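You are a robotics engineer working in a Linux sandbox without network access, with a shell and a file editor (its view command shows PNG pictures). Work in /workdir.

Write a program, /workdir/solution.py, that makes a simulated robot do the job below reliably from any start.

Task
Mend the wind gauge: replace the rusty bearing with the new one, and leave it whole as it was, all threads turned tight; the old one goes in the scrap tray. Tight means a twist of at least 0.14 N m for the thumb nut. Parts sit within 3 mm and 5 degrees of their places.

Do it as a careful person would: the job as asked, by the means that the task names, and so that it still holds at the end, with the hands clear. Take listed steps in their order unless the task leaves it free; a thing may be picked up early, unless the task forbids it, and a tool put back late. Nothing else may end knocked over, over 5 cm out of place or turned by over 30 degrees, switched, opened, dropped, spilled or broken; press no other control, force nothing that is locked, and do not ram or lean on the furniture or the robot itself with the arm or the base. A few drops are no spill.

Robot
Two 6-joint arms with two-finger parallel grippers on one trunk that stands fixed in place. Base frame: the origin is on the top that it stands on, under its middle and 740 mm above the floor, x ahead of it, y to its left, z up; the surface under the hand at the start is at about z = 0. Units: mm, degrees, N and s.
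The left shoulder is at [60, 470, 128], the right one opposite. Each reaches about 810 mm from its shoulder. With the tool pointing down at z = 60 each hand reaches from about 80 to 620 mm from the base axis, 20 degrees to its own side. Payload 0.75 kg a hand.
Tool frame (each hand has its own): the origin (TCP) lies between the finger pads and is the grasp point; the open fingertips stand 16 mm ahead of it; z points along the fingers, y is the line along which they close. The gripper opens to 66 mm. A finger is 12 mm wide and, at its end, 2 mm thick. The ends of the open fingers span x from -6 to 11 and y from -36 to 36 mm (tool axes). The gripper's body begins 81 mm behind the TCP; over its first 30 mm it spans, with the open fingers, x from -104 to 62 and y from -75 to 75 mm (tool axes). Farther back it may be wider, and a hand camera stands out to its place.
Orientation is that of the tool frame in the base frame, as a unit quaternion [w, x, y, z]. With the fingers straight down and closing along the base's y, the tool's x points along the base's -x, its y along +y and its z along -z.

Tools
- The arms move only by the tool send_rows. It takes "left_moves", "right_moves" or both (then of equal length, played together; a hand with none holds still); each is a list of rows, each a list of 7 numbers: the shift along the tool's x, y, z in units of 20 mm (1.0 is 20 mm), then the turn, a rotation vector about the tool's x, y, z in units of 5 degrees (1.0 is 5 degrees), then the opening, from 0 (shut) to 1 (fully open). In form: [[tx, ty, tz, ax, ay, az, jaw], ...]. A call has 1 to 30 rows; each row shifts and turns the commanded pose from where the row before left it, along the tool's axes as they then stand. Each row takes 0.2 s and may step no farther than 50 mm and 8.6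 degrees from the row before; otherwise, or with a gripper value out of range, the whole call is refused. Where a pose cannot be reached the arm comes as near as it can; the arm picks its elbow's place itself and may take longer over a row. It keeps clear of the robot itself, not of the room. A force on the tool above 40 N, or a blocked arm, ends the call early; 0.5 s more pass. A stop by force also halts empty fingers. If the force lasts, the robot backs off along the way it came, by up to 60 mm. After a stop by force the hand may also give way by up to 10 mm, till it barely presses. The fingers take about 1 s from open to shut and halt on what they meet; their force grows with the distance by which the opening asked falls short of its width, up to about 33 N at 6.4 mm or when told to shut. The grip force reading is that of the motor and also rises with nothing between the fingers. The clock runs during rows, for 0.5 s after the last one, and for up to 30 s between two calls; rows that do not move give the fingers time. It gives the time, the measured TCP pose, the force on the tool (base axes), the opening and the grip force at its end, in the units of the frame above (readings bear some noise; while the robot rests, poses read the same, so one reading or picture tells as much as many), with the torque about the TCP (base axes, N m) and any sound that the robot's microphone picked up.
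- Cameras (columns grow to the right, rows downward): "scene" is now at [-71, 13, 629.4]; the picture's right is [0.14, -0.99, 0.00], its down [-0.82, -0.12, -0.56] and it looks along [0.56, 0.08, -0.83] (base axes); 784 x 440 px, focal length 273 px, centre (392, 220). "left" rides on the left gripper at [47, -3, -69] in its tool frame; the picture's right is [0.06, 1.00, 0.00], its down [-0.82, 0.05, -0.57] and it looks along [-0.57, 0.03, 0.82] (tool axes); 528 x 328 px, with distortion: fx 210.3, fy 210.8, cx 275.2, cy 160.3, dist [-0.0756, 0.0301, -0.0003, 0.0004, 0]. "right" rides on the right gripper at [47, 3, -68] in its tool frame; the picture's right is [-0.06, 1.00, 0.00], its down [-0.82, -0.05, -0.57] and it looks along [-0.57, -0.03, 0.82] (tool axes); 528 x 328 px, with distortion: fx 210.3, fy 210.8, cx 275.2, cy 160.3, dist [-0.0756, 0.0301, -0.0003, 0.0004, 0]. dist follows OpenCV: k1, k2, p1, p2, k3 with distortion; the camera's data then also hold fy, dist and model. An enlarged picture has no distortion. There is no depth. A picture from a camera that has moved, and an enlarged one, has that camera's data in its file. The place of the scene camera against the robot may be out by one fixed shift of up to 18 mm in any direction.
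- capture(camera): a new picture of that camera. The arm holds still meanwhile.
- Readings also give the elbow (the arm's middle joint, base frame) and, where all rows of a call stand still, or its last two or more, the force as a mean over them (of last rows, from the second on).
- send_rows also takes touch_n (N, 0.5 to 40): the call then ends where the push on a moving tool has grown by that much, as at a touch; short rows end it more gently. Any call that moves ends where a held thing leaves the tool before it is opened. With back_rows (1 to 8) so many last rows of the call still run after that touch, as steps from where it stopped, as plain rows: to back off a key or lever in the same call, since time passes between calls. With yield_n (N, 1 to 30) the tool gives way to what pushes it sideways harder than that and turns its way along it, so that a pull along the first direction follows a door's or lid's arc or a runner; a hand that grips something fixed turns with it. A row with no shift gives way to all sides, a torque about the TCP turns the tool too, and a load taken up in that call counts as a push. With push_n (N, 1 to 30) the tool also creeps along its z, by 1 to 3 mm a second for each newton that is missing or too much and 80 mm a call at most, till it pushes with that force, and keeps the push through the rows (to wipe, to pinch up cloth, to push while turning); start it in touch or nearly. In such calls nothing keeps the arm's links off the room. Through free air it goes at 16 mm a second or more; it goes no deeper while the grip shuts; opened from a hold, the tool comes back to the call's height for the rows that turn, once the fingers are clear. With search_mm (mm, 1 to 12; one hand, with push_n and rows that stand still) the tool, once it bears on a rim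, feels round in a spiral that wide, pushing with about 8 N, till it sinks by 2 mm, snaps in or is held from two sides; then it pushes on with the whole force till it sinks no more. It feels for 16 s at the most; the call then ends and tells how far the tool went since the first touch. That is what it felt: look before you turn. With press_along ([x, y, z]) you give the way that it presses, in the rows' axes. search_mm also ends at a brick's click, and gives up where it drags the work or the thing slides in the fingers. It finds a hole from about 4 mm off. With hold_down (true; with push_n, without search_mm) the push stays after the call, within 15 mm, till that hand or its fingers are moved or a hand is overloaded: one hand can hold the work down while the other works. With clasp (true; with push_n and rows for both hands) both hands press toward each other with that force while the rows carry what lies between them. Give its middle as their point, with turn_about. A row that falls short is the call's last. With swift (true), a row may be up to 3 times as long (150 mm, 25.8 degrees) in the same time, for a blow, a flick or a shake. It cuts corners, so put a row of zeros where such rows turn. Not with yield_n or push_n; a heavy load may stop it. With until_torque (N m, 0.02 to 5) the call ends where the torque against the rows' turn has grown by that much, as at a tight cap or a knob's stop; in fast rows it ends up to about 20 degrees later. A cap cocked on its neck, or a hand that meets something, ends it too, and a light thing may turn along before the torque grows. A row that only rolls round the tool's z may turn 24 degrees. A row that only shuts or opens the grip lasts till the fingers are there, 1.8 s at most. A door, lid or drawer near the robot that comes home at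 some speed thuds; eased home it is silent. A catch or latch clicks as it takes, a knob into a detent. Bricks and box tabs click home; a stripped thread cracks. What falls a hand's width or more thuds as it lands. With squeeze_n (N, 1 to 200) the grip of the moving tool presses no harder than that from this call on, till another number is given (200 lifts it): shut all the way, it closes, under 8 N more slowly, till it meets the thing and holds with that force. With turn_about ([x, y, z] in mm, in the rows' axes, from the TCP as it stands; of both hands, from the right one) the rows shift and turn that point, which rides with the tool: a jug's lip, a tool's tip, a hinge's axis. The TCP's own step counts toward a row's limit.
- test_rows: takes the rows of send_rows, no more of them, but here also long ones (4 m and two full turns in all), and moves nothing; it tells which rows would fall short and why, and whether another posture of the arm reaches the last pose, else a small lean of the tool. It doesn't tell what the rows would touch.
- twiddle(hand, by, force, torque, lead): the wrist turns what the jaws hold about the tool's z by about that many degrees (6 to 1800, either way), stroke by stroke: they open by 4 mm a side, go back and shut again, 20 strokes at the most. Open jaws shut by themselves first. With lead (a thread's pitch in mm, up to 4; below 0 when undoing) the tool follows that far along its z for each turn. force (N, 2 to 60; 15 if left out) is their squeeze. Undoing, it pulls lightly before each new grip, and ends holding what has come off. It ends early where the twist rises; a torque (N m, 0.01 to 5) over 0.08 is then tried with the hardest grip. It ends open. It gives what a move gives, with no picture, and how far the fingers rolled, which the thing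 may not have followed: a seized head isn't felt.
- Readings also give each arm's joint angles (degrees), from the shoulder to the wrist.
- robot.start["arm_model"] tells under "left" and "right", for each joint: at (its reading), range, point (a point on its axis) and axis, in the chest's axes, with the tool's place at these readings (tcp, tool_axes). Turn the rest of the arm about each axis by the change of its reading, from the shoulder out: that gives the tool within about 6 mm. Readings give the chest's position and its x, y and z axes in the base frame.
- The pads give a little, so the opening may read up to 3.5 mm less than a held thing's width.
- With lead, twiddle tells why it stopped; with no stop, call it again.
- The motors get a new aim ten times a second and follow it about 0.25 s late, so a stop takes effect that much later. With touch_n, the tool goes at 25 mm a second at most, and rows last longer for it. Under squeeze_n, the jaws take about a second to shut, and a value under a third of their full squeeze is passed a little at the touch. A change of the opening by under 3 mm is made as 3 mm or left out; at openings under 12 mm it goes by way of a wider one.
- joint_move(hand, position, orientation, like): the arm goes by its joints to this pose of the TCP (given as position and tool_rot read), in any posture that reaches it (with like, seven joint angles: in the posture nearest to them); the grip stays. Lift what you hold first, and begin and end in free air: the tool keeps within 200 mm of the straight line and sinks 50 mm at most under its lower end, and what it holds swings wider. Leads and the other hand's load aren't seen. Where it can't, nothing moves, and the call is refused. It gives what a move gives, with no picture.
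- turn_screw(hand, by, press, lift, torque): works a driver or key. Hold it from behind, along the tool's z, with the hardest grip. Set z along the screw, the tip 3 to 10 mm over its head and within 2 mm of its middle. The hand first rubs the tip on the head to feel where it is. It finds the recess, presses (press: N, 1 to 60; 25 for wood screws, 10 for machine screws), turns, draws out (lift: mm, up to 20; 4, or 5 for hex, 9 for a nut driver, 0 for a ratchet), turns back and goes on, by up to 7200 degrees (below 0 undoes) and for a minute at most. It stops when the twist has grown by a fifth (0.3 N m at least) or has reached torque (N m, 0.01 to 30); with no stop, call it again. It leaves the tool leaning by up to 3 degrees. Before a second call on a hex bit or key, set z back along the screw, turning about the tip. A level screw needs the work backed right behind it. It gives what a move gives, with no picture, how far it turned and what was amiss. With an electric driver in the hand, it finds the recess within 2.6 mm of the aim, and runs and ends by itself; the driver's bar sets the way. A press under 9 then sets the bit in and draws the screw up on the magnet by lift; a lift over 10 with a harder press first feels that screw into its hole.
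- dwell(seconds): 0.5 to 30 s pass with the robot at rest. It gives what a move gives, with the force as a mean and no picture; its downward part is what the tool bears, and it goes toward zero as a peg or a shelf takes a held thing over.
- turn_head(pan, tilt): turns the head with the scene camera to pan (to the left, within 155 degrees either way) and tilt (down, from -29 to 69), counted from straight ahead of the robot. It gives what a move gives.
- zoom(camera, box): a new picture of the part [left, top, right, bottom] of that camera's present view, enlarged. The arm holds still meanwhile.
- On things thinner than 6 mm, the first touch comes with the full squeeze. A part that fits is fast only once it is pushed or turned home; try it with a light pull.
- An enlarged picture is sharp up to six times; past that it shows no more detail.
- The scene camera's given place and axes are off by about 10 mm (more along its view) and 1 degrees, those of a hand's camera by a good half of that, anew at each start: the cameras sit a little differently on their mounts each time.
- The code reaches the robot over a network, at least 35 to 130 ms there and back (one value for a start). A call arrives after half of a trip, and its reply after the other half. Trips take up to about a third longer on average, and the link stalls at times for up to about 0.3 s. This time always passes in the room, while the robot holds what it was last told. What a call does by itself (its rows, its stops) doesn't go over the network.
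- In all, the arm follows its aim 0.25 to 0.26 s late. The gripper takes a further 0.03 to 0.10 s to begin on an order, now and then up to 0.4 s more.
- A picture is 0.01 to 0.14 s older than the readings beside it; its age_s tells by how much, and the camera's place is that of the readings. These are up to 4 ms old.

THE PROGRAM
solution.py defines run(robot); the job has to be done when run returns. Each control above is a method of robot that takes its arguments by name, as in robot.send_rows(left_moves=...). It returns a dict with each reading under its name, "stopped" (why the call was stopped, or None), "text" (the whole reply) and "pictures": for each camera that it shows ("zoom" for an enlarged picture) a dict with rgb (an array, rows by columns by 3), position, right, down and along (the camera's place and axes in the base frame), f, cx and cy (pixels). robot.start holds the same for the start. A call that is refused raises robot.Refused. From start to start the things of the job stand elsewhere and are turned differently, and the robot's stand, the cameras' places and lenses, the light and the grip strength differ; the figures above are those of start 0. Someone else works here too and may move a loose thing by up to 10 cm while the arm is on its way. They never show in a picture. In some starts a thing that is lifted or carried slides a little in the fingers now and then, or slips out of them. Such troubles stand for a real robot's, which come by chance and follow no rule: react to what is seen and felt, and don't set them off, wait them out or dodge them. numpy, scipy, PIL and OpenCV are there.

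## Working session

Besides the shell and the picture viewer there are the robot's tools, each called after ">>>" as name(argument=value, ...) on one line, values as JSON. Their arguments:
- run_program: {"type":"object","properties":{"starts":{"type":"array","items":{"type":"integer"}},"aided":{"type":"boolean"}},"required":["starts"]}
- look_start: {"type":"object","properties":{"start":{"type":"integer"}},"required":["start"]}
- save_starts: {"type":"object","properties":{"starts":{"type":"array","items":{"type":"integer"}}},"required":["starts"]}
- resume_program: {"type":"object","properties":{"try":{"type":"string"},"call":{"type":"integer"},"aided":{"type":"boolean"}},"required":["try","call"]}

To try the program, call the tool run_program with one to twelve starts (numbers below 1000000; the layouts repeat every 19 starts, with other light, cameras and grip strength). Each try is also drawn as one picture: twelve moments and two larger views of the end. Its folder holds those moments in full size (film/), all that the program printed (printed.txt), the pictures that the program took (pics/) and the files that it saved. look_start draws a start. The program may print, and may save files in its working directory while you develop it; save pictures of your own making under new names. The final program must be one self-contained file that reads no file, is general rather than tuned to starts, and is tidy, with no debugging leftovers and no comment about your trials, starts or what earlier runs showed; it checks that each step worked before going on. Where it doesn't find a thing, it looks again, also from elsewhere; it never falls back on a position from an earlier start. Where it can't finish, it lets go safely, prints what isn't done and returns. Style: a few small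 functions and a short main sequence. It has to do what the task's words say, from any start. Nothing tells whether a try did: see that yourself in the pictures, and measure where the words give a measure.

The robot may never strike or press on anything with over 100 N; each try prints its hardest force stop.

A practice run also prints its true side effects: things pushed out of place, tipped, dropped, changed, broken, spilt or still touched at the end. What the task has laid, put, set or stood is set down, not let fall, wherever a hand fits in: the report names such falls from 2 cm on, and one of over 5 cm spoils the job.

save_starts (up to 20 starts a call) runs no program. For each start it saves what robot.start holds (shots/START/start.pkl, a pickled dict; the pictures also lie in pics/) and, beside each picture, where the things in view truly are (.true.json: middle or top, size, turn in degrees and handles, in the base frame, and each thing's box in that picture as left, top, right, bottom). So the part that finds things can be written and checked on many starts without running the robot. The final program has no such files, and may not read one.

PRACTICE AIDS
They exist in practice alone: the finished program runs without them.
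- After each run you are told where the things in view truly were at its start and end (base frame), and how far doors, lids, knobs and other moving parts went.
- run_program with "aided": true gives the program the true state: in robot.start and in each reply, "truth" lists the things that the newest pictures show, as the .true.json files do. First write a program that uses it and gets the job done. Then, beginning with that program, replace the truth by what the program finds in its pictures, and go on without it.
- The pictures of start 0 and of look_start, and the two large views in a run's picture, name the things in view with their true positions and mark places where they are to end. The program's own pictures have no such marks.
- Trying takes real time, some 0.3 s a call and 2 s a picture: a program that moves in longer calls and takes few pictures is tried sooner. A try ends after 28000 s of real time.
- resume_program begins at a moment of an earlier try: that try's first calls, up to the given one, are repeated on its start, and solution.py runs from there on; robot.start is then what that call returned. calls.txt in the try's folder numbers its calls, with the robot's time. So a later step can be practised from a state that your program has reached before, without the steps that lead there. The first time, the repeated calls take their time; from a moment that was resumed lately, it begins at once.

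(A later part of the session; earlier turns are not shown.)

```bash
cd /workdir; sed -n 1,480p dev/main.py
```

```text
"""Mend the wind gauge: strip the mast, swap the bearing, build the gauge up again.

The motors' readings are some millimetres and degrees off, so each hand takes its true
pose from its camera, by fitting the outlines of the gauge and its parts to the picture.
Lengths are in mm, poses are 4 x 4 matrices in the base frame.
"""
import copy

import cv2
import numpy as np
from numpy.linalg import inv, norm
from scipy.spatial import cKDTree
from scipy.spatial.transform import Rotation


class Trouble(Exception):
    """A step did not work."""


def need(condition, trouble):
    if not condition:
        raise Trouble(trouble)


# ---------------------------------------------------------------- geometry

def pose(p=(0, 0, 0), R=np.eye(3)):
    T = np.eye(4)
    T[:3, :3], T[:3, 3] = R, p
    return T


def rotation(vector):
    return cv2.Rodrigues(np.array(vector, float))[0]


def turn(axis, degrees):
    return pose(R=rotation(np.radians(degrees) * np.eye(3)["xyz".index(axis)]))


def up(height):
    return pose((0, 0, height))


def apply(T, points):
    return np.asarray(points, float) @ T[:3, :3].T + T[:3, 3]


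def nudge(T, twist):
    """T shifted and turned by a twist in its own axes."""
    return T @ pose(twist[:3], rotation(twist[3:]))


def twist_between(A, B):
    D = inv(A) @ B
    return np.r_[D[:3, 3], Rotation.from_matrix(D[:3, :3]).as_rotvec()]


def wrap(degrees, period=360):
    return (degrees + period / 2) % period - period / 2


def heading(vector):
    return np.degrees(np.arctan2(vector[1], vector[0]))


def lean(T):
    """The angle between a pose's z and the upright."""
    return np.degrees(np.arccos(np.clip(T[2, 2], -1, 1)))


def upright(T):
    return pose(T[:3, 3]) @ turn("z", heading(T[:2, 0]))


def apart(A, B, lever):
    """How far two poses differ, their turn counted at a lever."""
    return norm(twist_between(A, B) * np.repeat([1, lever], 3))


# ---------------------------------------------------------------- shapes

class Solid:
    """A solid of revolution about its frame's z, from an (r, z) profile."""

    def __init__(self, colour, profile, frame=np.eye(4)):
        self.colour, self.profile, self.frame = colour, np.array(profile, float), frame
        self.low = self.profile.min(0) - 1
        cells = np.rint((self.profile - self.low) * 5).astype(np.int32)
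        grid = cv2.fillPoly(np.zeros(cells.max(0)[::-1] + 6, np.uint8), [cells], 1)
        self.grid = cv2.erode(grid, np.ones((3, 3), np.uint8)) > 0

    def in_profile(self, across, z):
        rows, columns = (np.rint((v - low) * 5).astype(int) for v, low in zip((z, across), self.low[::-1]))
        return self.grid[np.clip(rows, 0, len(self.grid) - 1), np.clip(columns, 0, self.grid.shape[1] - 1)]

    def contains(self, P):
        return self.in_profile(np.hypot(P[..., 0], P[..., 1]), P[..., 2])

    def outline(self, eye, step):
        """Points and directions on the rims, and on the flanks as seen from the eye."""
        pieces = []
        for (r, z), (r1, z1) in zip(self.profile, np.roll(self.profile, -1, 0)):
            if r > 0:
                pieces.append(circle(up(z), r, step))
            if z1 - z > 1 and r + r1 > 0:
                graze = (r + (r1 - r) / (z1 - z) * (eye[2] - z)) / (norm(eye[:2]) + 1e-6)
                for side in (1, -1) if abs(graze) < 1 else ():
                    t = np.arctan2(eye[1], eye[0]) + side * np.arccos(graze)
                    pieces.append(line((r * np.cos(t), r * np.sin(t), z), (r1 * np.cos(t), r1 * np.sin(t), z1), step))
        return np.vstack(pieces)

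    def skin(self, count):
        """Points spread over the surface."""
        rng = np.random.default_rng(0)
        a, b = self.profile, np.roll(self.profile, -1, 0)
        area = norm(b - a, axis=1) * (a[:, 0] + b[:, 0])
        i = rng.choice(len(a), count, p=area / area.sum())
        r, z = (a[i] + (b - a)[i] * rng.uniform(0.1, 0.9, (count, 1))).T
        t = rng.uniform(0, 2 * np.pi, count)
        return np.c_[r * np.cos(t), r * np.sin(t), z]


class Cup(Solid):
    """A half ball, open toward its frame's -z."""

    def __init__(self, colour, radius, frame):
        arc = np.radians(np.arange(0, 91, 10))
        super().__init__(colour, np.vstack([(0, 0), radius * np.c_[np.cos(arc), np.sin(arc)]]), frame)
        self.radius = radius

    def outline(self, eye, step):
        sine = min(self.radius / norm(eye), 1)
        toward = turn("z", heading(eye)) @ turn("y", heading((eye[2], norm(eye[:2]))))
        dome = circle(toward @ up(self.radius * sine), self.radius * np.sqrt(1 - sine ** 2), step)
        return np.vstack([circle(np.eye(4), self.radius, step), dome[dome[:, 2] > 0]])


class Slab(Solid):
    """A flat piece: an (x, z) profile with a thickness along y."""

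    def __init__(self, colour, profile, thickness, frame=np.eye(4)):
        super().__init__(colour, profile, frame)
        self.half = thickness / 2

    def contains(self, P):
        return self.in_profile(P[..., 0], P[..., 2]) & (np.abs(P[..., 1]) < self.half - 0.2)

    def outline(self, eye, step):
        corners = [*self.profile, self.profile[0]]
        return np.vstack([Wire([(x, y, z) for x, z in corners]).outline(eye, step) for y in (-self.half, self.half)])

    def skin(self, count):
        rng = np.random.default_rng(0)
        x, z = rng.uniform(self.profile.min(0), self.profile.max(0), (5 * count, 2)).T
        return np.c_[x, rng.choice([-self.half, self.half], 5 * count), z][self.in_profile(x, z)][:count]


class Wire:
    """The edges of a thin or dark thing, as a chain of corners."""
    colour, frame = None, np.eye(4)

    def __init__(self, corners):
        self.corners = np.array(corners, float)

    def contains(self, P):
        return np.zeros(P.shape[:-1], bool)

    def outline(self, eye, step):
        return np.vstack([line(a, b, step) for a, b in zip(self.corners, self.corners[1:])])

    def skin(self, count):
        return self.outline(None, 1500 / count)[:, :3]


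def line(a, b, step):
    a, b = np.array(a), np.array(b)
    count = max(2, int(1.5 * norm(b - a) / step))
    k = (np.arange(count)[:, None] + 0.5) / count
    return np.c_[a + k * (b - a), np.tile((b - a) / norm(b - a), (count, 1))]


def circle(T, radius, step):
    t = np.linspace(0, 2 * np.pi, int(np.clip(6.3 * radius / step, 12, 120)), endpoint=False)
    return np.c_[apply(T, radius * np.c_[np.cos(t), np.sin(t), 0 * t]), np.c_[-np.sin(t), np.cos(t)] @ T[:3, :2].T]


def placed(shapes, T):
    """Copies of the shapes, moved by T."""
    shapes = [copy.copy(shape) for shape in shapes]
    for shape in shapes:
        shape.frame = T @ shape.frame
    return shapes


def cloud(shapes, T, count=200):
    return np.vstack([apply(T @ shape.frame, shape.skin(count)) for shape in shapes])


def ring(colour, radius, height):
    return Solid(colour, [(BORE + 1, 0), (radius - 1, 0), (radius, 1), (radius, height - 1),
                          (radius - 1, height), (BORE + 1, height), (BORE, height - 1), (BORE, 1)])


def bar(colour, start, end, bottom, top, thickness, frame=np.eye(4)):
    return Slab(colour, [(start, bottom), (end, bottom), (end, top), (start, top)], thickness, frame)


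def rotor_arm(angle):
    return [Cup("black", 20.9, turn("z", angle) @ pose((66.7, 2.3, 20.2)) @ turn("x", -90)),
            bar("black", 15, 47, 15.4, 22, 4.4, turn("z", angle) @ pose((0, 5.2, 0)))]


def fingers(gap):
    edge = np.array([(12.5, 12.6, -9), (7.6, 1.55, 16), (7.6, 0, 16), (-2.6, 0, 16), (-10.9, 2.2, -9)])
    return [Wire((edge + [0, gap / 2, 0]) * [1, side, 1]) for side in (1, -1)]


def in_fingers(P, gap):
    x, y, back = P[..., 0], np.abs(P[..., 1]) - gap / 2, 17 - P[..., 2]
    return (back > 0) & (y > -0.7) & (y < 2.5 + 0.5 * back) & (x > -3.5 - 0.35 * back) & (x < 8.5 + 0.25 * back)


class Part:
    """A thing of the job. Its frame has the origin under its middle and z along its bore."""

    def __init__(self, name, shapes, seat=0, width=0, grip=0, tilts=(), period=None):
        self.name, self.shapes, self.seat = name, shapes, seat
        self.width, self.grip, self.tilts, self.period = width, grip, tilts, period
        self.pose, self.heading = None, 0


BORE = 5.4
MAST_TOP = 196


def make_parts():
    base = [Solid("blue", [(0, 0), (80, 0), (80, 6), (76, 10), (69.4, 10), (69.4, 9), (24, 9), (24, 10),
                           (14, 23.5), (14, 60), (0, 60)]),
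            Solid("white", [(24, 9), (69.4, 9), (69.4, 10), (24, 10)]),
            Solid("steel", [(0, 60), (5, 60), (5, 183), (3.9, 184.1), (3.9, 194.8), (2.8, MAST_TOP), (0, MAST_TOP)])]
    seal = Solid("seal", [(8.6, 13), (15, 13), (15, 14.05), (8.6, 14.05)])
    vane = [ring("orange", 16, 24), bar("orange", 15, 68, 6.5, 15, 7.3), bar("orange", -70, -15, 6.5, 15, 7.3),
            Solid("brass", [(0, 68.3), (8.9, 68.3), (8.9, 79.7), (0.5, 105.5), (0, 105.5)], up(11) @ turn("y", 90)),
            Slab("orange", [(-52.5, 15), (-85.5, 45.8), (-117.6, 45.8), (-104, 3), (-60, 3)], 2.8)]
    rotor = [ring("black", 16, 24)] + rotor_arm(0) + rotor_arm(120) + rotor_arm(240)
    hood = Solid("yellow", [(BORE, 0), (22, 0), (22, 10), (BORE + 1, 16), (BORE, 15)])
    nut = Solid("red", [(4.2, 0), (9, 0), (9, 6), (13.6, 6), (13.6, 16), (12.6, 17), (5.2, 17), (4.2, 16)])
    tray = [bar("red", -62, 62, -47, 47, 4, up(2) @ turn("x", 90))]
    tray += [bar("red", -half, half, 0, 30, 3, turn("z", angle) @ pose((0, out, 0)))
             for angle, half, out in ((0, 65, 48.5), (90, 50, 63.5), (180, 65, 48.5), (270, 50, 63.5))]
    return [Part("base", base),
            Part("tray", tray, period=180),
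            Part("new bearing", [ring("steel", 17.5, 14), seal], 60, 35, 3, (30, 35, 40)),
            Part("rusty bearing", [ring("rust", 17.5, 14)], 60, 35, 3, (30, 35, 40)),
            Part("vane", vane, 74, 32, 6, (30, 35, 40), 360),
            Part("spacer", [ring("white", 11, 32)], 98, 22, 14, (15, 25, 35)),
            Part("bush", [ring("brass", 15, 12)], 130, 30, 2.5, (15, 25, 35)),
            Part("rotor", rotor, 142, 32, 4, (20, 10), 120),
            Part("hood", [hood], 166, 44, 2.5, (10, 20, 30)),
            Part("nut", [nut], 184, 28, 3, (0,))]


# ---------------------------------------------------------------- seeing

# Mean and deviation of log(R/G), log(B/G) and log brightness, against the table's grey.
COLOURS = {
    "blue": ((-0.32, 0.22, -0.38), (0.15, 0.13, 0.45)),
    "seal": ((-0.42, 0.49, -0.3), (0.16, 0.12, 0.45)),
    "white": ((0.03, -0.04, 0.4), (0.08, 0.1, 0.19)),
    "rust": ((0.44, -0.18, -0.65), (0.17, 0.15, 0.45)),
    "orange": ((0.63, -0.62, -0.3), (0.17, 0.3, 0.5)),
    "brass": ((0.22, -0.72, -0.5), (0.13, 0.35, 0.5)),
    "yellow": ((0.22, -1.25, -0.25), (0.1, 0.35, 0.5)),
    "red": ((1.08, -0.14, -0.57), (0.27, 0.17, 0.5)),
    "black": ((0.02, 0.02, -0.95), (0.12, 0.15, 0.3)),
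}
RAY_STEPS = np.cumsum(np.minimum(0.5 * 1.13 ** np.arange(60), 4))


class View:
    """A picture without distortion, with its camera's pose and what may stand in the way."""

    def __init__(self, picture, camera, blockers=(), tool=None, gap=0):
        self.rgb, self.f = picture["rgb"], picture["f"]
        self.centre = np.array([picture["cx"], picture["cy"]]) - 0.5
        self.size = np.array(self.rgb.shape[1::-1])
        self.camera, self.blockers, self.tool, self.gap = camera, list(blockers), tool, gap
        self.image = cv2.GaussianBlur(self.rgb.astype(np.float32), (0, 0), 0.7)
        log = np.log(self.image + 10)
        tint = np.dstack([log[..., 0] - log[..., 1], log[..., 2] - log[..., 1], log.mean(2)])
        grey = (np.abs(tint[..., 0] - 0.1) < 0.15) & (np.abs(tint[..., 1] + 0.06) < 0.15) & (np.abs(tint[..., 2] - 4.7) < 0.5)
        self.tint = tint - (np.median(tint[grey], 0) if grey.mean() > 0.03 else np.float32([0.1, -0.06, 4.8]))

    def project(self, P):
        """Pixels of points given in the camera's frame."""
        return self.centre + self.f * P[..., :2] / np.maximum(P[..., 2:], 1)

    def at(self, image, places):
        """The values of an image of this view at a grid of places in the base frame."""
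        return sample(image, self.project(apply(inv(self.camera), places)))[..., 0]

    def likeness(self, colour):
        mean, deviation = np.float32(COLOURS[colour])
        return 1 / (1 + ((((self.tint - mean) / deviation) ** 2).sum(2) / 4) ** 2)

    def visible(self, P, own):
        pixels = self.project(P)
        seen = (P[:, 2] > 5) & (pixels > 4).all(1) & (pixels < self.size - 5).all(1)
        distance = norm(P[seen], axis=1)[:, None]
        rays = (P[seen] / distance)[:, None]
        near = rays * np.maximum(distance - RAY_STEPS, 15)[..., None]
        hidden = np.zeros(len(rays), bool)
        for shape, T in own + [(s, inv(self.camera) @ T) for shapes, T in self.blockers for s in shapes]:
            hidden |= shape.contains(apply(inv(T @ shape.frame), near)).any(1)
        if self.tool is not None:
            close = rays * np.minimum(np.arange(20, 110, 2), distance - 0.5)[..., None]
            hidden |= in_fingers(apply(inv(self.tool), close), self.gap).any(1)
        seen[seen] = ~hidden
        return seen

    def edges(self, shapes, T, spacing):
        """Visible outline points of shapes at T in the camera's frame, and their normals in the picture."""
        found = []
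        for shape in shapes:
            F = T @ shape.frame
            outline = shape.outline(inv(F)[:3, 3], spacing * norm(F[:3, 3]) / self.f)
            found.append(np.c_[apply(F, outline[:, :3]), outline[:, 3:] @ F[:3, :3].T])
        found = np.vstack(found)
        P, D = np.hsplit(found[self.visible(found[:, :3], [(s, T) for s in shapes])], 2)
        tangents = self.project(P + 0.01 * D) - self.project(P)
        return P, tangents[:, ::-1] * [1, -1] / (norm(tangents, axis=1, keepdims=True) + 1e-12)

    def patches(self, shapes, T):
        """Visible surface points of the coloured shapes, and their colours."""
        shapes_with_colour = [s for s in shapes if s.colour in COLOURS]
        P = np.vstack([np.zeros((0, 3))] + [apply(T @ s.frame, s.skin(120)) for s in shapes_with_colour])
        colours = np.repeat([s.colour for s in shapes_with_colour], 120)
        seen = self.visible(P, [(s, T) for s in shapes])
        return P[seen], colours[seen]

    def nearest_edges(self, P, normals, sigma):
        """For each outline point, the way to the picture's edge along its normal, and how clear that is."""
        s = np.arange(-np.ceil(2.5 * sigma + 2), np.ceil(2.5 * sigma + 2) + 0.1, 0.5)
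        across = self.project(P)[:, None] + s[:, None] * normals[:, None]
        colour = sum(sample(self.image, across + k * (normals[:, None, ::-1] * [1, -1])) for k in range(-2, 3)) / 5
        slope = norm(colour[:, 2:] - colour[:, :-2], axis=2)
        before, here, after = slope[:, :-2], slope[:, 1:-1], slope[:, 2:]
        clear = (here >= before) * (here > after) * here ** 2 / (here ** 2 + 25)
        best = np.arange(len(P)), np.argmax(clear * np.exp(-0.5 * (s[2:-2] / sigma) ** 2), 1)
        offset = 0.25 * (before - after)[best] / np.minimum((before - 2 * here + after)[best], -1e-6)
        return s[2:-2][best[1]] + np.clip(offset, -0.25, 0.25), clear[best]


def sample(image, pixels):
    values = cv2.remap(image, pixels.astype(np.float32), None, cv2.INTER_LINEAR)
    return values.reshape(*pixels.shape[:2], -1)


def search(view, shapes, T, S):
    """Coarse search for the z that lays the shapes, at T nudged by S z, on their edges and colours."""
    rng = np.random.default_rng(0)
    P, normals = view.edges(shapes, T, 7)
    patches, colours = view.patches(shapes, T)
    if len(P) < 12:
        return np.zeros(S.shape[1])
    gx, gy = (cv2.Sobel(view.image, -1, *order) / 8 for order in ((1, 0), (0, 1)))
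    grain = np.dstack([(gx * gx - gy * gy).sum(2), 2 * (gx * gy).sum(2)])
    grain /= norm(grain, axis=2, keepdims=True) + 25
    wanted = np.c_[normals[:, 0] ** 2 - normals[:, 1] ** 2, 2 * normals[:, 0] * normals[:, 1]]
    maps = {colour: view.likeness(colour) for colour in set(colours)}
    local = apply(inv(T), np.vstack([P, patches]))
    mean, cov = np.zeros(S.shape[1]), np.eye(S.shape[1])
    for _ in range(8):
        Z = rng.multivariate_normal(mean, cov, 700)
        twists = Z @ S.T
        moved = local @ Rotation.from_rotvec(twists[:, 3:]).as_matrix().transpose(0, 2, 1) + twists[:, None, :3]
        pixels = view.project(apply(T, moved))
        blur = np.clip(0.25 * np.median(pixels.std(0)), 1, 6)
        score = (sample(cv2.GaussianBlur(grain, (0, 0), blur), pixels[:, :len(P)]) * wanted).sum(2).mean(1) * blur ** 0.5
        for colour, likeness in maps.items():
            spots = pixels[:, len(P):][:, colours == colour]
            score += sample(cv2.GaussianBlur(likeness, (0, 0), blur), spots).sum((1, 2)) / len(patches)
        best = Z[np.argsort(0.005 * (Z ** 2).sum(1) - score)[:50]]
        mean, cov = best.mean(0), 0.85 * np.cov(best.T) + 0.15 * cov
    return mean


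class Fit:
    """The shapes fitted to a view, from the pose T in the camera's frame and a twist S z with z about 1."""

    def __init__(self, view, shapes, T, S):
        z = search(view, shapes, T, S)
        z = z + search(view, shapes, nudge(T, S @ z), 0.25 * S) * 0.25
        self.quality = self.colour = 0
        for sigma in (3, 2, 1.5, 1, 1):
            self.pose = nudge(T, S @ z)
            P, normals = view.edges(shapes, self.pose, 4)
            if len(P) < 12:
                return
            miss, clear = view.nearest_edges(P, normals, sigma)
            slopes = view.f * np.c_[normals, -(normals * P[:, :2]).sum(1) / P[:, 2]] / P[:, 2:] @ self.pose[:3, :3]
            J = np.c_[slopes, np.cross(apply(inv(self.pose), P), slopes)] @ S
            trust = clear * min(1, 60 / len(P)) / ((0.5 * sigma) ** 2 + (0.2 * view.f / P[:, 2]) ** 2)
            step = np.zeros(len(z))
            for _ in range(6):
                weighted = J.T * trust / (1 + (2 * (miss - J @ step) / sigma) ** 2) ** 2
                self.cov = inv(weighted @ J + np.eye(len(z)))
                step = self.cov @ (weighted @ miss - z)
            z = z + step
        self.z, self.pose = z, nudge(T, S @ z)
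        self.quality = np.mean(clear * (np.abs(miss - J @ step) < np.maximum(1.2, 0.3 * view.f / P[:, 2])))
        patches, colours = view.patches(shapes, self.pose)
        self.colour = sum(sample(view.likeness(c), view.project(patches[colours == c])[None]).sum()
                          for c in set(colours)) / len(colours) if len(colours) else 1

    def good(self, quality=0.4):
        return self.quality > quality and self.colour > 0.2


def grid(xs, ys):
    return np.stack(np.meshgrid(xs, ys, [0.0]), -1)[:, :, 0]


def likely_poses(view, shapes, ways, places):
    """Where on a grid of places the shapes, lying in one of these ways, stand out by their colours."""
    middle, scores = places.mean((0, 1)), []
    maps = {shape.colour: view.likeness(shape.colour) for shape in shapes if shape.colour in COLOURS}
    for way in ways:
        P, colours = view.patches(shapes, inv(view.camera) @ pose(middle) @ way)
        spots = list(zip(apply(view.camera, P) - middle, colours))[::len(P) // 60 + 1]
        score = sum((view.at(maps[colour], places + spot) / len(spots) for spot, colour in spots), 0 * places[..., 0])
        scores.append(score - 0.7 * cv2.GaussianBlur(score, (0, 0), 5))
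    best, which = np.max(scores, 0), np.argmax(scores, 0)
    peaks = zip(*np.nonzero((best == cv2.dilate(best, np.ones((7, 7)))) & (best > 0.04)))
    return [pose(places[peak]) @ ways[which[peak]] for peak in sorted(peaks, key=lambda peak: -best[peak])]


def find_leaflet(view):
    """Points on the standing leaflet, from the line where its white face meets the table."""
    places = grid(np.arange(100, 720, 3), np.arange(-520, 780, 3))
    white = cv2.morphologyEx(np.uint8(view.at(view.tint[..., 2], places) > 0.27), cv2.MORPH_CLOSE, np.ones((3, 3)))
    patches = cv2.findContours(white, cv2.RETR_EXTERNAL, cv2.CHAIN_APPROX_SIMPLE)[0]
    need(patches, "the leaflet isn't seen")
    columns, rows = cv2.approxPolyDP(cv2.convexHull(max(patches, key=cv2.contourArea)), 3, True)[:, 0].T
    corners = places[rows, columns]
    a, b = max(zip(corners, np.roll(corners, -1, 0)),
               key=lambda ends: np.cross(np.subtract(*ends), view.camera[:3, 3] - ends[0])[2] / norm(ends[0] + ends[1]))
    need(norm(b - a) > 200, "the leaflet isn't seen")
    half = max(420 - norm(a - b) / 2, 210) + 20
    u, v = grid(np.linspace(-half, half, 30), np.arange(-8, 201, 8)).reshape(-1, 3).T[:2]
    return apply(pose((a + b) / 2) @ turn("z", heading(a - b)), np.c_[u, -v, 287 - 2.76 * np.abs(v - 96)])


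def camera_pose(picture):
    axes = np.array([picture["right"], picture["down"], picture["along"]]).T
    return pose(picture["position"], Rotation.from_matrix(axes).as_matrix())


def enlarge(robot, name, lens, camera, points, margin):
    """An enlarged picture of the points, with a margin round them."""
    P = apply(inv(camera), points)
    size = np.array(lens["rgb"].shape[1::-1])
    pixels = np.clip([lens["cx"], lens["cy"]] + lens["f"] * P[:, :2] / np.maximum(P[:, 2:], 10), 0, size)
    pad = max(lens["f"] * margin / np.maximum(P[:, 2], 30).min(), size[1] / 16)
    box = np.r_[np.maximum(pixels.min(0) - pad, 0), np.minimum(pixels.max(0) + pad, size)]
    return robot.zoom(camera=name, box=[int(v) for v in box])["pictures"]["zoom"]


class Head:
    """The scene camera, turned to the bench, and the correction of its pose."""

    def __init__(self, robot):
        robot.turn_head(pan=4, tilt=59)
        self.robot, self.lens = robot, robot.capture(camera="scene")["pictures"]["scene"]
        self.camera = camera_pose(self.lens)

    def look(self, points, margin, blockers=()):
        return View(enlarge(self.robot, "scene", self.lens, self.camera, points, margin), self.camera, blockers)
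```

```bash
cd /workdir; sed -n 480,880p dev/main.py
```

```text
# ---------------------------------------------------------------- arms

UPPER_ARM, FOREARM, HAND = np.array([59.55, 0, 300]), 300, 199.75
JOINT_RANGE = np.array([(-75.5, 75.5), (-100, 67), (6, 172), (-165, 165), (10, 122), (-165, 165)])
DRIFT = np.r_[0.05, 0.1, 0.1, 0.1, 0.1, 0.1, 0.6, 0.6, 0.6, np.zeros(6)]
STILL = np.array([0.05, 0.05, 0.07, 0.2, 0.12, 0.3])
TUCKED = np.array([0, -28, 87, 0, 113, 0])
FULL_OPENING = 66
FLIP = turn("y", 180)


def hand_pose(position, yaw, tilt, roll=0):
    """The tool pointing down, then swung toward the heading yaw by tilt, its camera underneath."""
    return pose(position) @ turn("z", yaw) @ turn("y", -tilt) @ turn("x", roll) @ FLIP


def raised(T):
    """The pose over T at which hand and load pass over the mast."""
    return up(max(MAST_TOP + 34 - T[2, 3], 0)) @ T


def lag(q):
    """How far the joints stay behind their orders: by their weight, and either way by friction."""
    load = 0.73 * np.sin(np.radians(q[1] + 11)) + 0.45
    return np.array([0, -1.15 * load, -0.55, 0, -0.05, 0]), np.array([0.27, 0.16 + 0.5 * load, 0.46, 0.12, 0.06, 0.24])


class Arm:
    """One arm: its joints, the error of its readings as its camera has found it, and its moves."""

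    def __init__(self, robot, side):
        self.robot, self.side, self.barred, self.stopped = robot, side, [], False
        self.held = self.hold = self.grip = None
        model = robot.start["arm_model"][side]
        self.shoulder = np.add(model["point"][1], robot.start["chest position"])
        self.signs = np.array([1, 1, 1, 1, 1, 1]) if side == "right" else np.array([-1, 1, 1, -1, 1, -1])
        self.error = np.zeros(15)
        self.doubt = np.diag(np.r_[1, 1, 1.5, 2.5, 2.5, 2.5, 15, 15, 2, 4, 4, 7, np.radians([0.6] * 3)] ** 2)
        self.read(robot.start)
        self.lens = robot.start["pictures"][side]
        self.given_mount = inv(self.reading) @ camera_pose(self.lens)
        self.order = self.sent = self.q + lag(self.q)[0]
        self.friction, self.jaw = np.zeros(6), FULL_OPENING

    def frames(self, q):
        """The poses of the shoulder, the elbow, the wrist and the tool."""
        shoulder = pose(self.shoulder) @ turn("z", q[0]) @ turn("y", q[1])
        elbow = shoulder @ pose(UPPER_ARM) @ turn("y", q[2])
        wrist = elbow @ up(FOREARM) @ turn("z", q[3]) @ turn("y", q[4])
        return shoulder, elbow, wrist, wrist @ turn("z", q[5]) @ up(HAND)

    def tool(self, error=None):
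        """The true pose of the tool."""
        error = self.error if error is None else error
        return pose(error[6:9]) @ self.frames(self.q + error[:6])[3]

    def mount(self, error=None):
        """The true pose of the camera on the tool."""
        return nudge(self.given_mount, (self.error if error is None else error)[9:])

    def joints(self, T, margin=0):
        """The joint readings that bring the tool truly to T, or None."""
        x, y, z = apply(T, (0, 0, -HAND)) - self.shoulder - self.error[6:9]
        upper, span = norm(UPPER_ARM), norm([x, y, z])
        if span > upper + FOREARM - 4 - 3 * margin:
            return None
        crook = np.degrees(np.arctan2(UPPER_ARM[0], UPPER_ARM[2]))
        bend = np.arccos((span ** 2 - upper ** 2 - FOREARM ** 2) / (2 * upper * FOREARM))
        lift = np.arctan2(np.hypot(x, y), z) - np.arctan2(FOREARM * np.sin(bend), upper + FOREARM * np.cos(bend))
        q = [heading((x, y)), np.degrees(lift) - crook, np.degrees(bend) + crook]
        W = (turn("z", q[0]) @ turn("y", q[1] + q[2])).T @ T
        q = np.r_[q, heading(W[:2, 2]), lean(W), heading((-W[2, 0], W[2, 1]))] - self.error[:6]
        return q if np.all((q > JOINT_RANGE[:, 0] + margin) & (q < JOINT_RANGE[:, 1] - margin)) else None

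    def read(self, reply):
        w, x, y, z = reply[self.side + "_tool_rot"]
        self.q = np.delete(reply[self.side + "_joint angles"], 2) * self.signs
        self.opening, self.torque = reply[self.side + "_opening"], np.array(reply[self.side + "_wrist_torque"])
        self.sharpen(pose(reply[self.side + "_position"], Rotation.from_quat([x, y, z, w]).as_matrix()))

    def sharpen(self, reading):
        """Refine the rounded joint readings by the finer reading of the tool's pose."""
        self.reading, rough = reading, self.frames(self.q)[3]
        scale = np.array([0.6, 0.6, 0.6, 28, 28, 28])
        J = np.array([twist_between(rough, self.frames(self.q + d)[3]) * scale for d in np.eye(6)]).T
        self.q = self.q + np.linalg.solve(J.T @ J + np.eye(6), J.T @ (twist_between(rough, reading) * scale))

    def send(self, rows, **options):
        before = self.q
        try:
            reply = self.robot.send_rows(**{self.side + "_moves": rows}, **options)
        except self.robot.Refused as refusal:
            self.order = self.sent
            raise Trouble(f"a move was refused: {refusal}") from refusal
        self.read(reply)
        self.doubt += np.diag(DRIFT ** 2) * min(0.03 + np.abs(self.q - before).max() / 30, 1)
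        self.stopped = reply["stopped"] or "out of reach" in reply["text"]
        if self.stopped:
            self.order = self.q + lag(self.q)[0]
        self.sent = self.order

    def row(self, start, end):
        step = twist_between(self.frames(start)[3], self.frames(end)[3])
        return np.r_[step[:3] / 20, np.degrees(step[3:]) / 5, self.jaw / FULL_OPENING].round(6).tolist()

    def follow(self, path, free=True, **options):
        """Drive the joints along the path, each led by its lag; in free air, learn from the miss."""
        rows, start, last, way = [], self.q, self.q, np.zeros(6)
        for q in path + path[-1:]:
            moving = np.abs(q - last) > STILL
            way, last = np.where(moving, np.sign(q - last), way), np.where(moving, q, last)
            sag, friction = lag(q)
            order = np.where(moving, q + sag + way * (friction + self.friction), self.order)
            rows.append(self.row(self.order, order))
            self.order = order
        for first in range(0, len(rows), 30):
            self.send(rows[first:first + 30], **options)
            if self.stopped:
                return False
        if free:
            miss = np.clip(last - self.q, -0.6, 0.6)
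            self.order = self.order - 0.6 * miss * np.abs(way)
            self.friction = np.clip(self.friction + 0.15 * miss * way * (np.abs(last - start) > 1.5), -0.15, 0.3)
        return True

    def coordinates(self, T):
        """Bearing and distance from the shoulder, height, yaw against that bearing, tilt and roll."""
        yaw, pitch, roll = Rotation.from_matrix((T @ FLIP)[:3, :3]).as_euler("ZYX", degrees=True)
        out = T[:2, 3] - self.shoulder[:2]
        return np.array([heading(out), norm(out), T[2, 3], wrap(yaw - heading(out)), -pitch, roll])

    def path(self, A, B, step):
        """Joint readings along the way from A to B, which swings round the shoulder, or None."""
        a, b = self.coordinates(A), self.coordinates(B)
        length = norm((b - a)[:3] * [np.radians(max(a[1], b[1])), 1, 1])
        count = int(max(length / step, (abs((b - a)[0] + (b - a)[3]) + norm((b - a)[4:])) / 6)) + 1
        path = []
        for bearing, distance, height, yaw, tilt, roll in np.linspace(a, b, count + 1)[1:]:
            position = apply(pose([*self.shoulder[:2], 0]) @ turn("z", bearing), (distance, 0, height))
            path.append(self.joints(hand_pose(position, bearing + yaw, tilt, roll)))
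        return None if any(q is None for q in path) else path

    def move(self, T, step=25, **options):
        """Go to T; tells whether the arm got through."""
        path = self.path(self.tool(), T, step)
        need(path is not None, f"the {self.side} arm can't reach {T[:3, 3].round()}")
        return self.follow(path, **options)

    def settle(self, T, tolerance=1, step=12):
        """Go to T and make up for what the joints fell short."""
        for _ in range(6):
            need(self.move(T, step), f"the {self.side} arm was stopped")
            if norm((self.tool()[:3, 3] - T[:3, 3]) * [1, 1, 0.7]) < tolerance:
                break

    def swing(self, goal):
        """Go to these joint readings, all joints in step."""
        path = np.linspace(self.q, goal, int(np.abs(goal - self.q) @ [0.8, 1, 0.8, 1, 0.8, 0.8] / 5) + 2)
        need(self.follow(list(path[1:])), f"the {self.side} arm was stopped")

    def tuck(self, waist):
        """Draw the hand in and up, and turn the arm to this reading."""
        self.swing(np.r_[self.q[0], TUCKED[1:]])
        self.swing(np.r_[waist, TUCKED[1:]])

    def roll(self, angle, step=22, **options):
        """Turn the wrist alone, to this reading."""
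        goal = np.r_[self.q[:5], angle]
        return self.follow(list(np.linspace(self.q, goal, int(abs(angle - self.q[5]) / step) + 2)[1:]), False, **options)

    def set_jaw(self, opening, **options):
        self.jaw = min(opening, FULL_OPENING)
        self.send([self.row(self.q, self.q)] * 2, **options)

    def allows(self, T):
        """Ask the robot whether it would go down to T, and bar that pose if not."""
        high, low = self.joints(raised(T)), self.joints(up(-6) @ T)
        if high is not None and low is not None:
            path = np.vstack([np.linspace(self.order, high, 12), np.linspace(high, low, 5)[1:]])
            rows = [self.row(a, b) for a, b in zip(path, path[1:])]
            if "fall short" not in self.robot.test_rows(**{self.side + "_moves": rows})["text"]:
                return True
        self.barred.append(T)
        return False

    def look(self, points, margin, blockers=()):
        picture = enlarge(self.robot, self.side, self.lens, self.tool() @ self.mount(), points, margin)
        return View(picture, self.tool() @ self.mount(), blockers, inv(self.mount()), self.opening)

    def learn(self, view, shapes, expected, quality):
        """Fit shapes that the camera should see at expected(error), and correct the error by that."""
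        seen = expected(self.error)
        effect = np.array([twist_between(seen, expected(self.error + d)) for d in np.eye(15) * 1e-3]).T / 1e-3
        root = np.linalg.cholesky(self.doubt)
        fit = Fit(view, shapes, seen, effect @ root)
        if fit.good(quality):
            self.error, self.doubt = self.error + root @ fit.z, root @ fit.cov @ root.T
        return fit.good(quality)

    def find_fingers(self):
        """Find how the camera truly sits on the hand, from the open fingertips."""
        shapes = fingers(self.opening)
        view = self.look(cloud(shapes, self.tool()), 2)
        view.tool = None
        return self.learn(view, shapes, lambda error: inv(self.mount(error)), 0.85)


# ---------------------------------------------------------------- planning

BODY = [(47, 0, -72, 17), (38, 0, -97, 22), (-82, 0, -120, 27), (-45, 0, -130, 24), (0, 56, -102, 22),
        (0, -56, -102, 22), (0, 0, -100, 24), (0, 0, -135, 36), (0, 0, -170, 36), (0, 0, -205, 36)]
FINGER = [(2, 3, 8, 5), (1, 6, -4, 9), (0, 8, -20, 13), (0, 10, -42, 17), (0, 10, -68, 20), (0, 20, -98, 22)]
TABLE = grid(np.arange(-30, 620, 6), np.arange(-540, 560, 6))


def gap_for(part):
    return min(part.width + 24, FULL_OPENING)


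def hand_balls(gap):
    """Balls (x, y, z, radius) that cover the hand."""
    finger = np.add(FINGER, [0, gap / 2, 0, 0])
    return np.vstack([BODY, finger, finger * [1, -1, 1, 1]])


def grip_pose(part, yaw, tilt):
    """The tool in the part's frame, with the fingertips' lowest corner at the part's grip height."""
    height = part.grip + 5 * (np.cos(np.radians(tilt)) + np.sin(np.radians(tilt)))
    return hand_pose((0, 0, height), yaw, tilt) @ pose((-min(tilt / 8, 2.5), 0, -11))


def alike(part, place):
    """The poses that count as this place, each at no extra cost."""
    return [(place @ turn("z", angle), 0) for angle in range(0, 360, part.period or 10)]


def strain(arm, T, balls, obstacles):
    """How awkward and how crowded a pose of the hand is; infinite where it can't be taken."""
    q = arm.joints(T, 2.5)
    if q is None or arm.joints(raised(T), 2.5) is None:
        return np.inf
    if any(norm((T - barred)[:3, 3]) < 25 and apart(T, barred, 120) < 25 for barred in arm.barred):
        return np.inf
    elbow, wrist = (frame[:3, 3] for frame in arm.frames(q)[1:3])
    centres = np.vstack([apply(T, balls[:, :3]), np.linspace(wrist, elbow, 7)[1:5]])
    radii = np.r_[balls[:, 3], [40] * 4]
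    room = obstacles.query(centres, distance_upper_bound=65)[0] - radii
    if room.min() < 0 or (centres[:, 2] - radii)[:len(BODY)].min() < 8:
        return np.inf
    reach = norm(T[:2, 3] - arm.shoulder[:2])
    awkward = np.array([(reach - 370) / 220, q[3] / 90, q[5] / 110, max(30 - q[4], 0) / 15])
    return awkward @ awkward + 3 * (np.maximum(1 - room / 25, 0) ** 2).sum()


def pillar(x, y, radius, height):
    return cloud([Solid(None, [(0, 0), (radius, 0), (radius, height), (0, height)])], pose((x, y, 0)), 900)


def cheapest(options):
    return sorted((option for option in options if option[0] < np.inf), key=lambda option: option[0])


class Bench:
    """Where the things are, and the ways to move them."""

    def __init__(self, arms):
        self.arms, self.things = arms, make_parts()
        self.base, self.tray, *self.parts = self.things
        self.new, self.old, self.nut = self.parts[0], self.parts[1], self.parts[-1]
        self.leaflet, self.fixtures = np.zeros((0, 3)), [pillar(0, 0, 50, 600)]
        for arm in arms:
            self.fixtures += [pillar(*arm.shoulder[:2], 112, 40), pillar(*arm.shoulder[:2], 62, 150)]

    def on_mast(self, place):
        return place is not None and norm((place - self.base.pose)[:2, 3]) < 8

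    def stack(self):
        return [part for part in self.parts if self.on_mast(part.pose)]

    def seat(self, part):
        return self.base.pose @ up(part.seat) @ turn("z", part.heading)

    def ground(self):
        """A grid of places on the table, and on the gauge's dial where that covers it."""
        return TABLE + (norm(TABLE - self.base.pose[:3, 3], axis=2, keepdims=True) < 76) * [0, 0, 10]

    def others(self, *skipped):
        """Shapes and poses of all but these things."""
        return [(t.shapes, t.pose) for t in self.things if t not in skipped and t.pose is not None]

    def obstacles(self, part, place):
        """Points on what a hand must keep off as it holds the part at a place."""
        base = self.base.shapes[:2] if self.on_mast(place) else self.base.shapes
        things = self.others(part, self.base) + [(base, self.base.pose)]
        return np.vstack([self.leaflet, *self.fixtures] + [cloud(shapes, T, 400) for shapes, T in things])

    def free_spots(self, part):
        """Places on the table with room for the part, each at several headings, and their cost."""
        obstacles = self.obstacles(part, np.eye(4))
        if part is not self.new and not self.on_mast(self.new.pose):
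            obstacles = np.vstack([obstacles, pillar(*self.new.pose[:2, 3], 50, 1)])
        obstacles, outline, spots = cKDTree(obstacles[:, :2]), cloud(part.shapes, np.eye(4), 30), []
        for place in grid(np.arange(140, 500, 30), np.arange(-360, 390, 30)).reshape(-1, 3):
            by_leaflet = 8 * max(1 - norm((self.leaflet - place)[:, :2], axis=1).min() / 140, 0) ** 2
            for angle in range(0, 360, 20):
                spot = pose(place) @ turn("z", angle)
                if angle == 0 or part.period:
                    room = obstacles.query(apply(spot, outline)[:, :2])[0].min()
                if room > 20:
                    spots.append((spot, by_leaflet + 4 * max(1 - room / 60, 0) ** 2))
        need(spots, f"there is no room for the {part.name}")
        return spots

    def legs(self, part, start, goals, grips=99):
        """Ways to bring a part from start to one of the goals, the best first: (cost, arm, grip, goal)."""
        balls, mast = hand_balls(gap_for(part)), self.on_mast(start) or self.on_mast(goals[0][0])
        here = cKDTree(np.vstack([self.obstacles(part, start), cloud(part.shapes, start)]))
        there = cKDTree(self.obstacles(part, goals[0][0]))
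        picks = cheapest((strain(arm, start @ grip, balls, here) + 0.4 * rank, arm, grip)
                         for rank, tilt in enumerate(part.tilts if mast else part.tilts + (20, 10, 0))
                         for grip in (grip_pose(part, yaw, tilt) for yaw in range(0, 360, 10)) for arm in self.arms)
        if not part.period:
            picks = cheapest({(pick[1], round(lean(pick[2]))): pick for pick in picks[::-1]}.values())
        return cheapest((cost + extra + strain(arm, goal @ grip, balls, there), arm, grip, goal)
                        for cost, arm, grip in picks[:grips] for goal, extra in goals)

    def next_leg(self, part, goal):
        """The arm, the grip and the place for a part's next move: to its goal, on the way there, or aside."""
        if goal is None:
            legs = self.legs(part, part.pose, self.free_spots(part), 2)
        else:
            legs = self.legs(part, part.pose, alike(part, goal))
            if not legs:
                stops = {tuple(leg[3][:2, 3]): leg for leg in self.legs(part, part.pose, self.free_spots(part), 4)[::-1]}
                legs = next(([leg] for leg in cheapest(stops.values()) if self.legs(part, leg[3], alike(part, goal))), [])
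        need(legs, f"there is no way to move the {part.name}")
        return legs[0][1:]

    def handiest(self, arm, goals):
        """The goal that suits how the part sits in the fingers; off the mast it may land askew."""
        balls, obstacles = hand_balls(gap_for(arm.held)), cKDTree(self.obstacles(arm.held, goals[0][0]))
        skew = twist_between(inv(arm.grip), arm.hold) * [0, 0, 0, 1, 1, 0]
        for share in (0,) if self.on_mast(goals[0][0]) else (0, 0.5, 1):
            landings = ((nudge(goal, share * skew), extra) for goal, extra in goals)
            for _, goal in cheapest((extra + strain(arm, goal @ inv(arm.hold), balls, obstacles), goal)
                                    for goal, extra in landings)[:8]:
                if arm.allows(goal @ inv(arm.hold)):
                    return goal
        raise Trouble(f"the {arm.held.name} sits askew in the fingers")


# ---------------------------------------------------------------- working

PITCH, THREAD_TOP, STROKE, TIGHT = 1.25, 192, 300, 0.24


class Job(Bench):
    """The robot at the bench."""

    def __init__(self, robot):
        super().__init__([Arm(robot, side) for side in ("left", "right")])
        self.head = Head(robot)

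    # ------------------------------------------------------------ looking

    def mast_shapes(self, parts):
        return self.base.shapes + [shape for part in parts for shape in placed(part.shapes[:1], up(part.seat))]

    def find_gauge(self):
        """Find the gauge with the head, and level the head's pose on it."""
        shapes, S = self.mast_shapes(self.parts[1:]), np.diag([10, 10, 15, 0.02, 0.02, 0])
        for guess in likely_poses(self.head.look(TABLE.reshape(-1, 3), 0), shapes, [np.eye(4)], TABLE)[:4]:
            view = self.head.look(cloud(shapes, guess), 45)
            fit = Fit(view, shapes, inv(view.camera) @ guess, S)
            if fit.good():
                found = view.camera @ fit.pose
                self.base.pose = up(-found[2, 3]) @ upright(found)
                self.head.camera = self.base.pose @ inv(fit.pose)
                for part in self.parts[1:]:
                    part.pose = self.seat(part)
                return True
        return False

    def sight_mast(self, arm, margin=12):
        """Correct the hand's pose by the gauge: its base, its mast and the rings on that."""
        shapes, hidden_by = self.mast_shapes(self.stack()), [(part.shapes[1:], part.pose) for part in self.stack()]
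        if arm.held:
            hidden_by.append((arm.held.shapes, arm.tool() @ arm.hold))
        view = arm.look(cloud(shapes, self.base.pose), margin, hidden_by)
        return arm.learn(view, shapes, lambda error: inv(arm.tool(error) @ arm.mount(error)) @ self.base.pose, 0.5)

    def sight(self, eye, thing, shift, angle):
        """Find a thing within about shift and angle of where it is thought to be; tells whether it is there."""
        hidden_by = self.others(thing)
        if eye in self.arms and eye.held:
            hidden_by.append((eye.held.shapes, eye.tool() @ eye.hold))
        view, axes = eye.look(cloud(thing.shapes, thing.pose), 8 + 2 * shift, hidden_by), thing.pose[:3, :3].T
        S = np.zeros((6, 4))
        S[:3, :3], S[3:, 3] = axes * [shift, shift, min(shift, 2)], axes[:, 2] * np.radians(angle)
```

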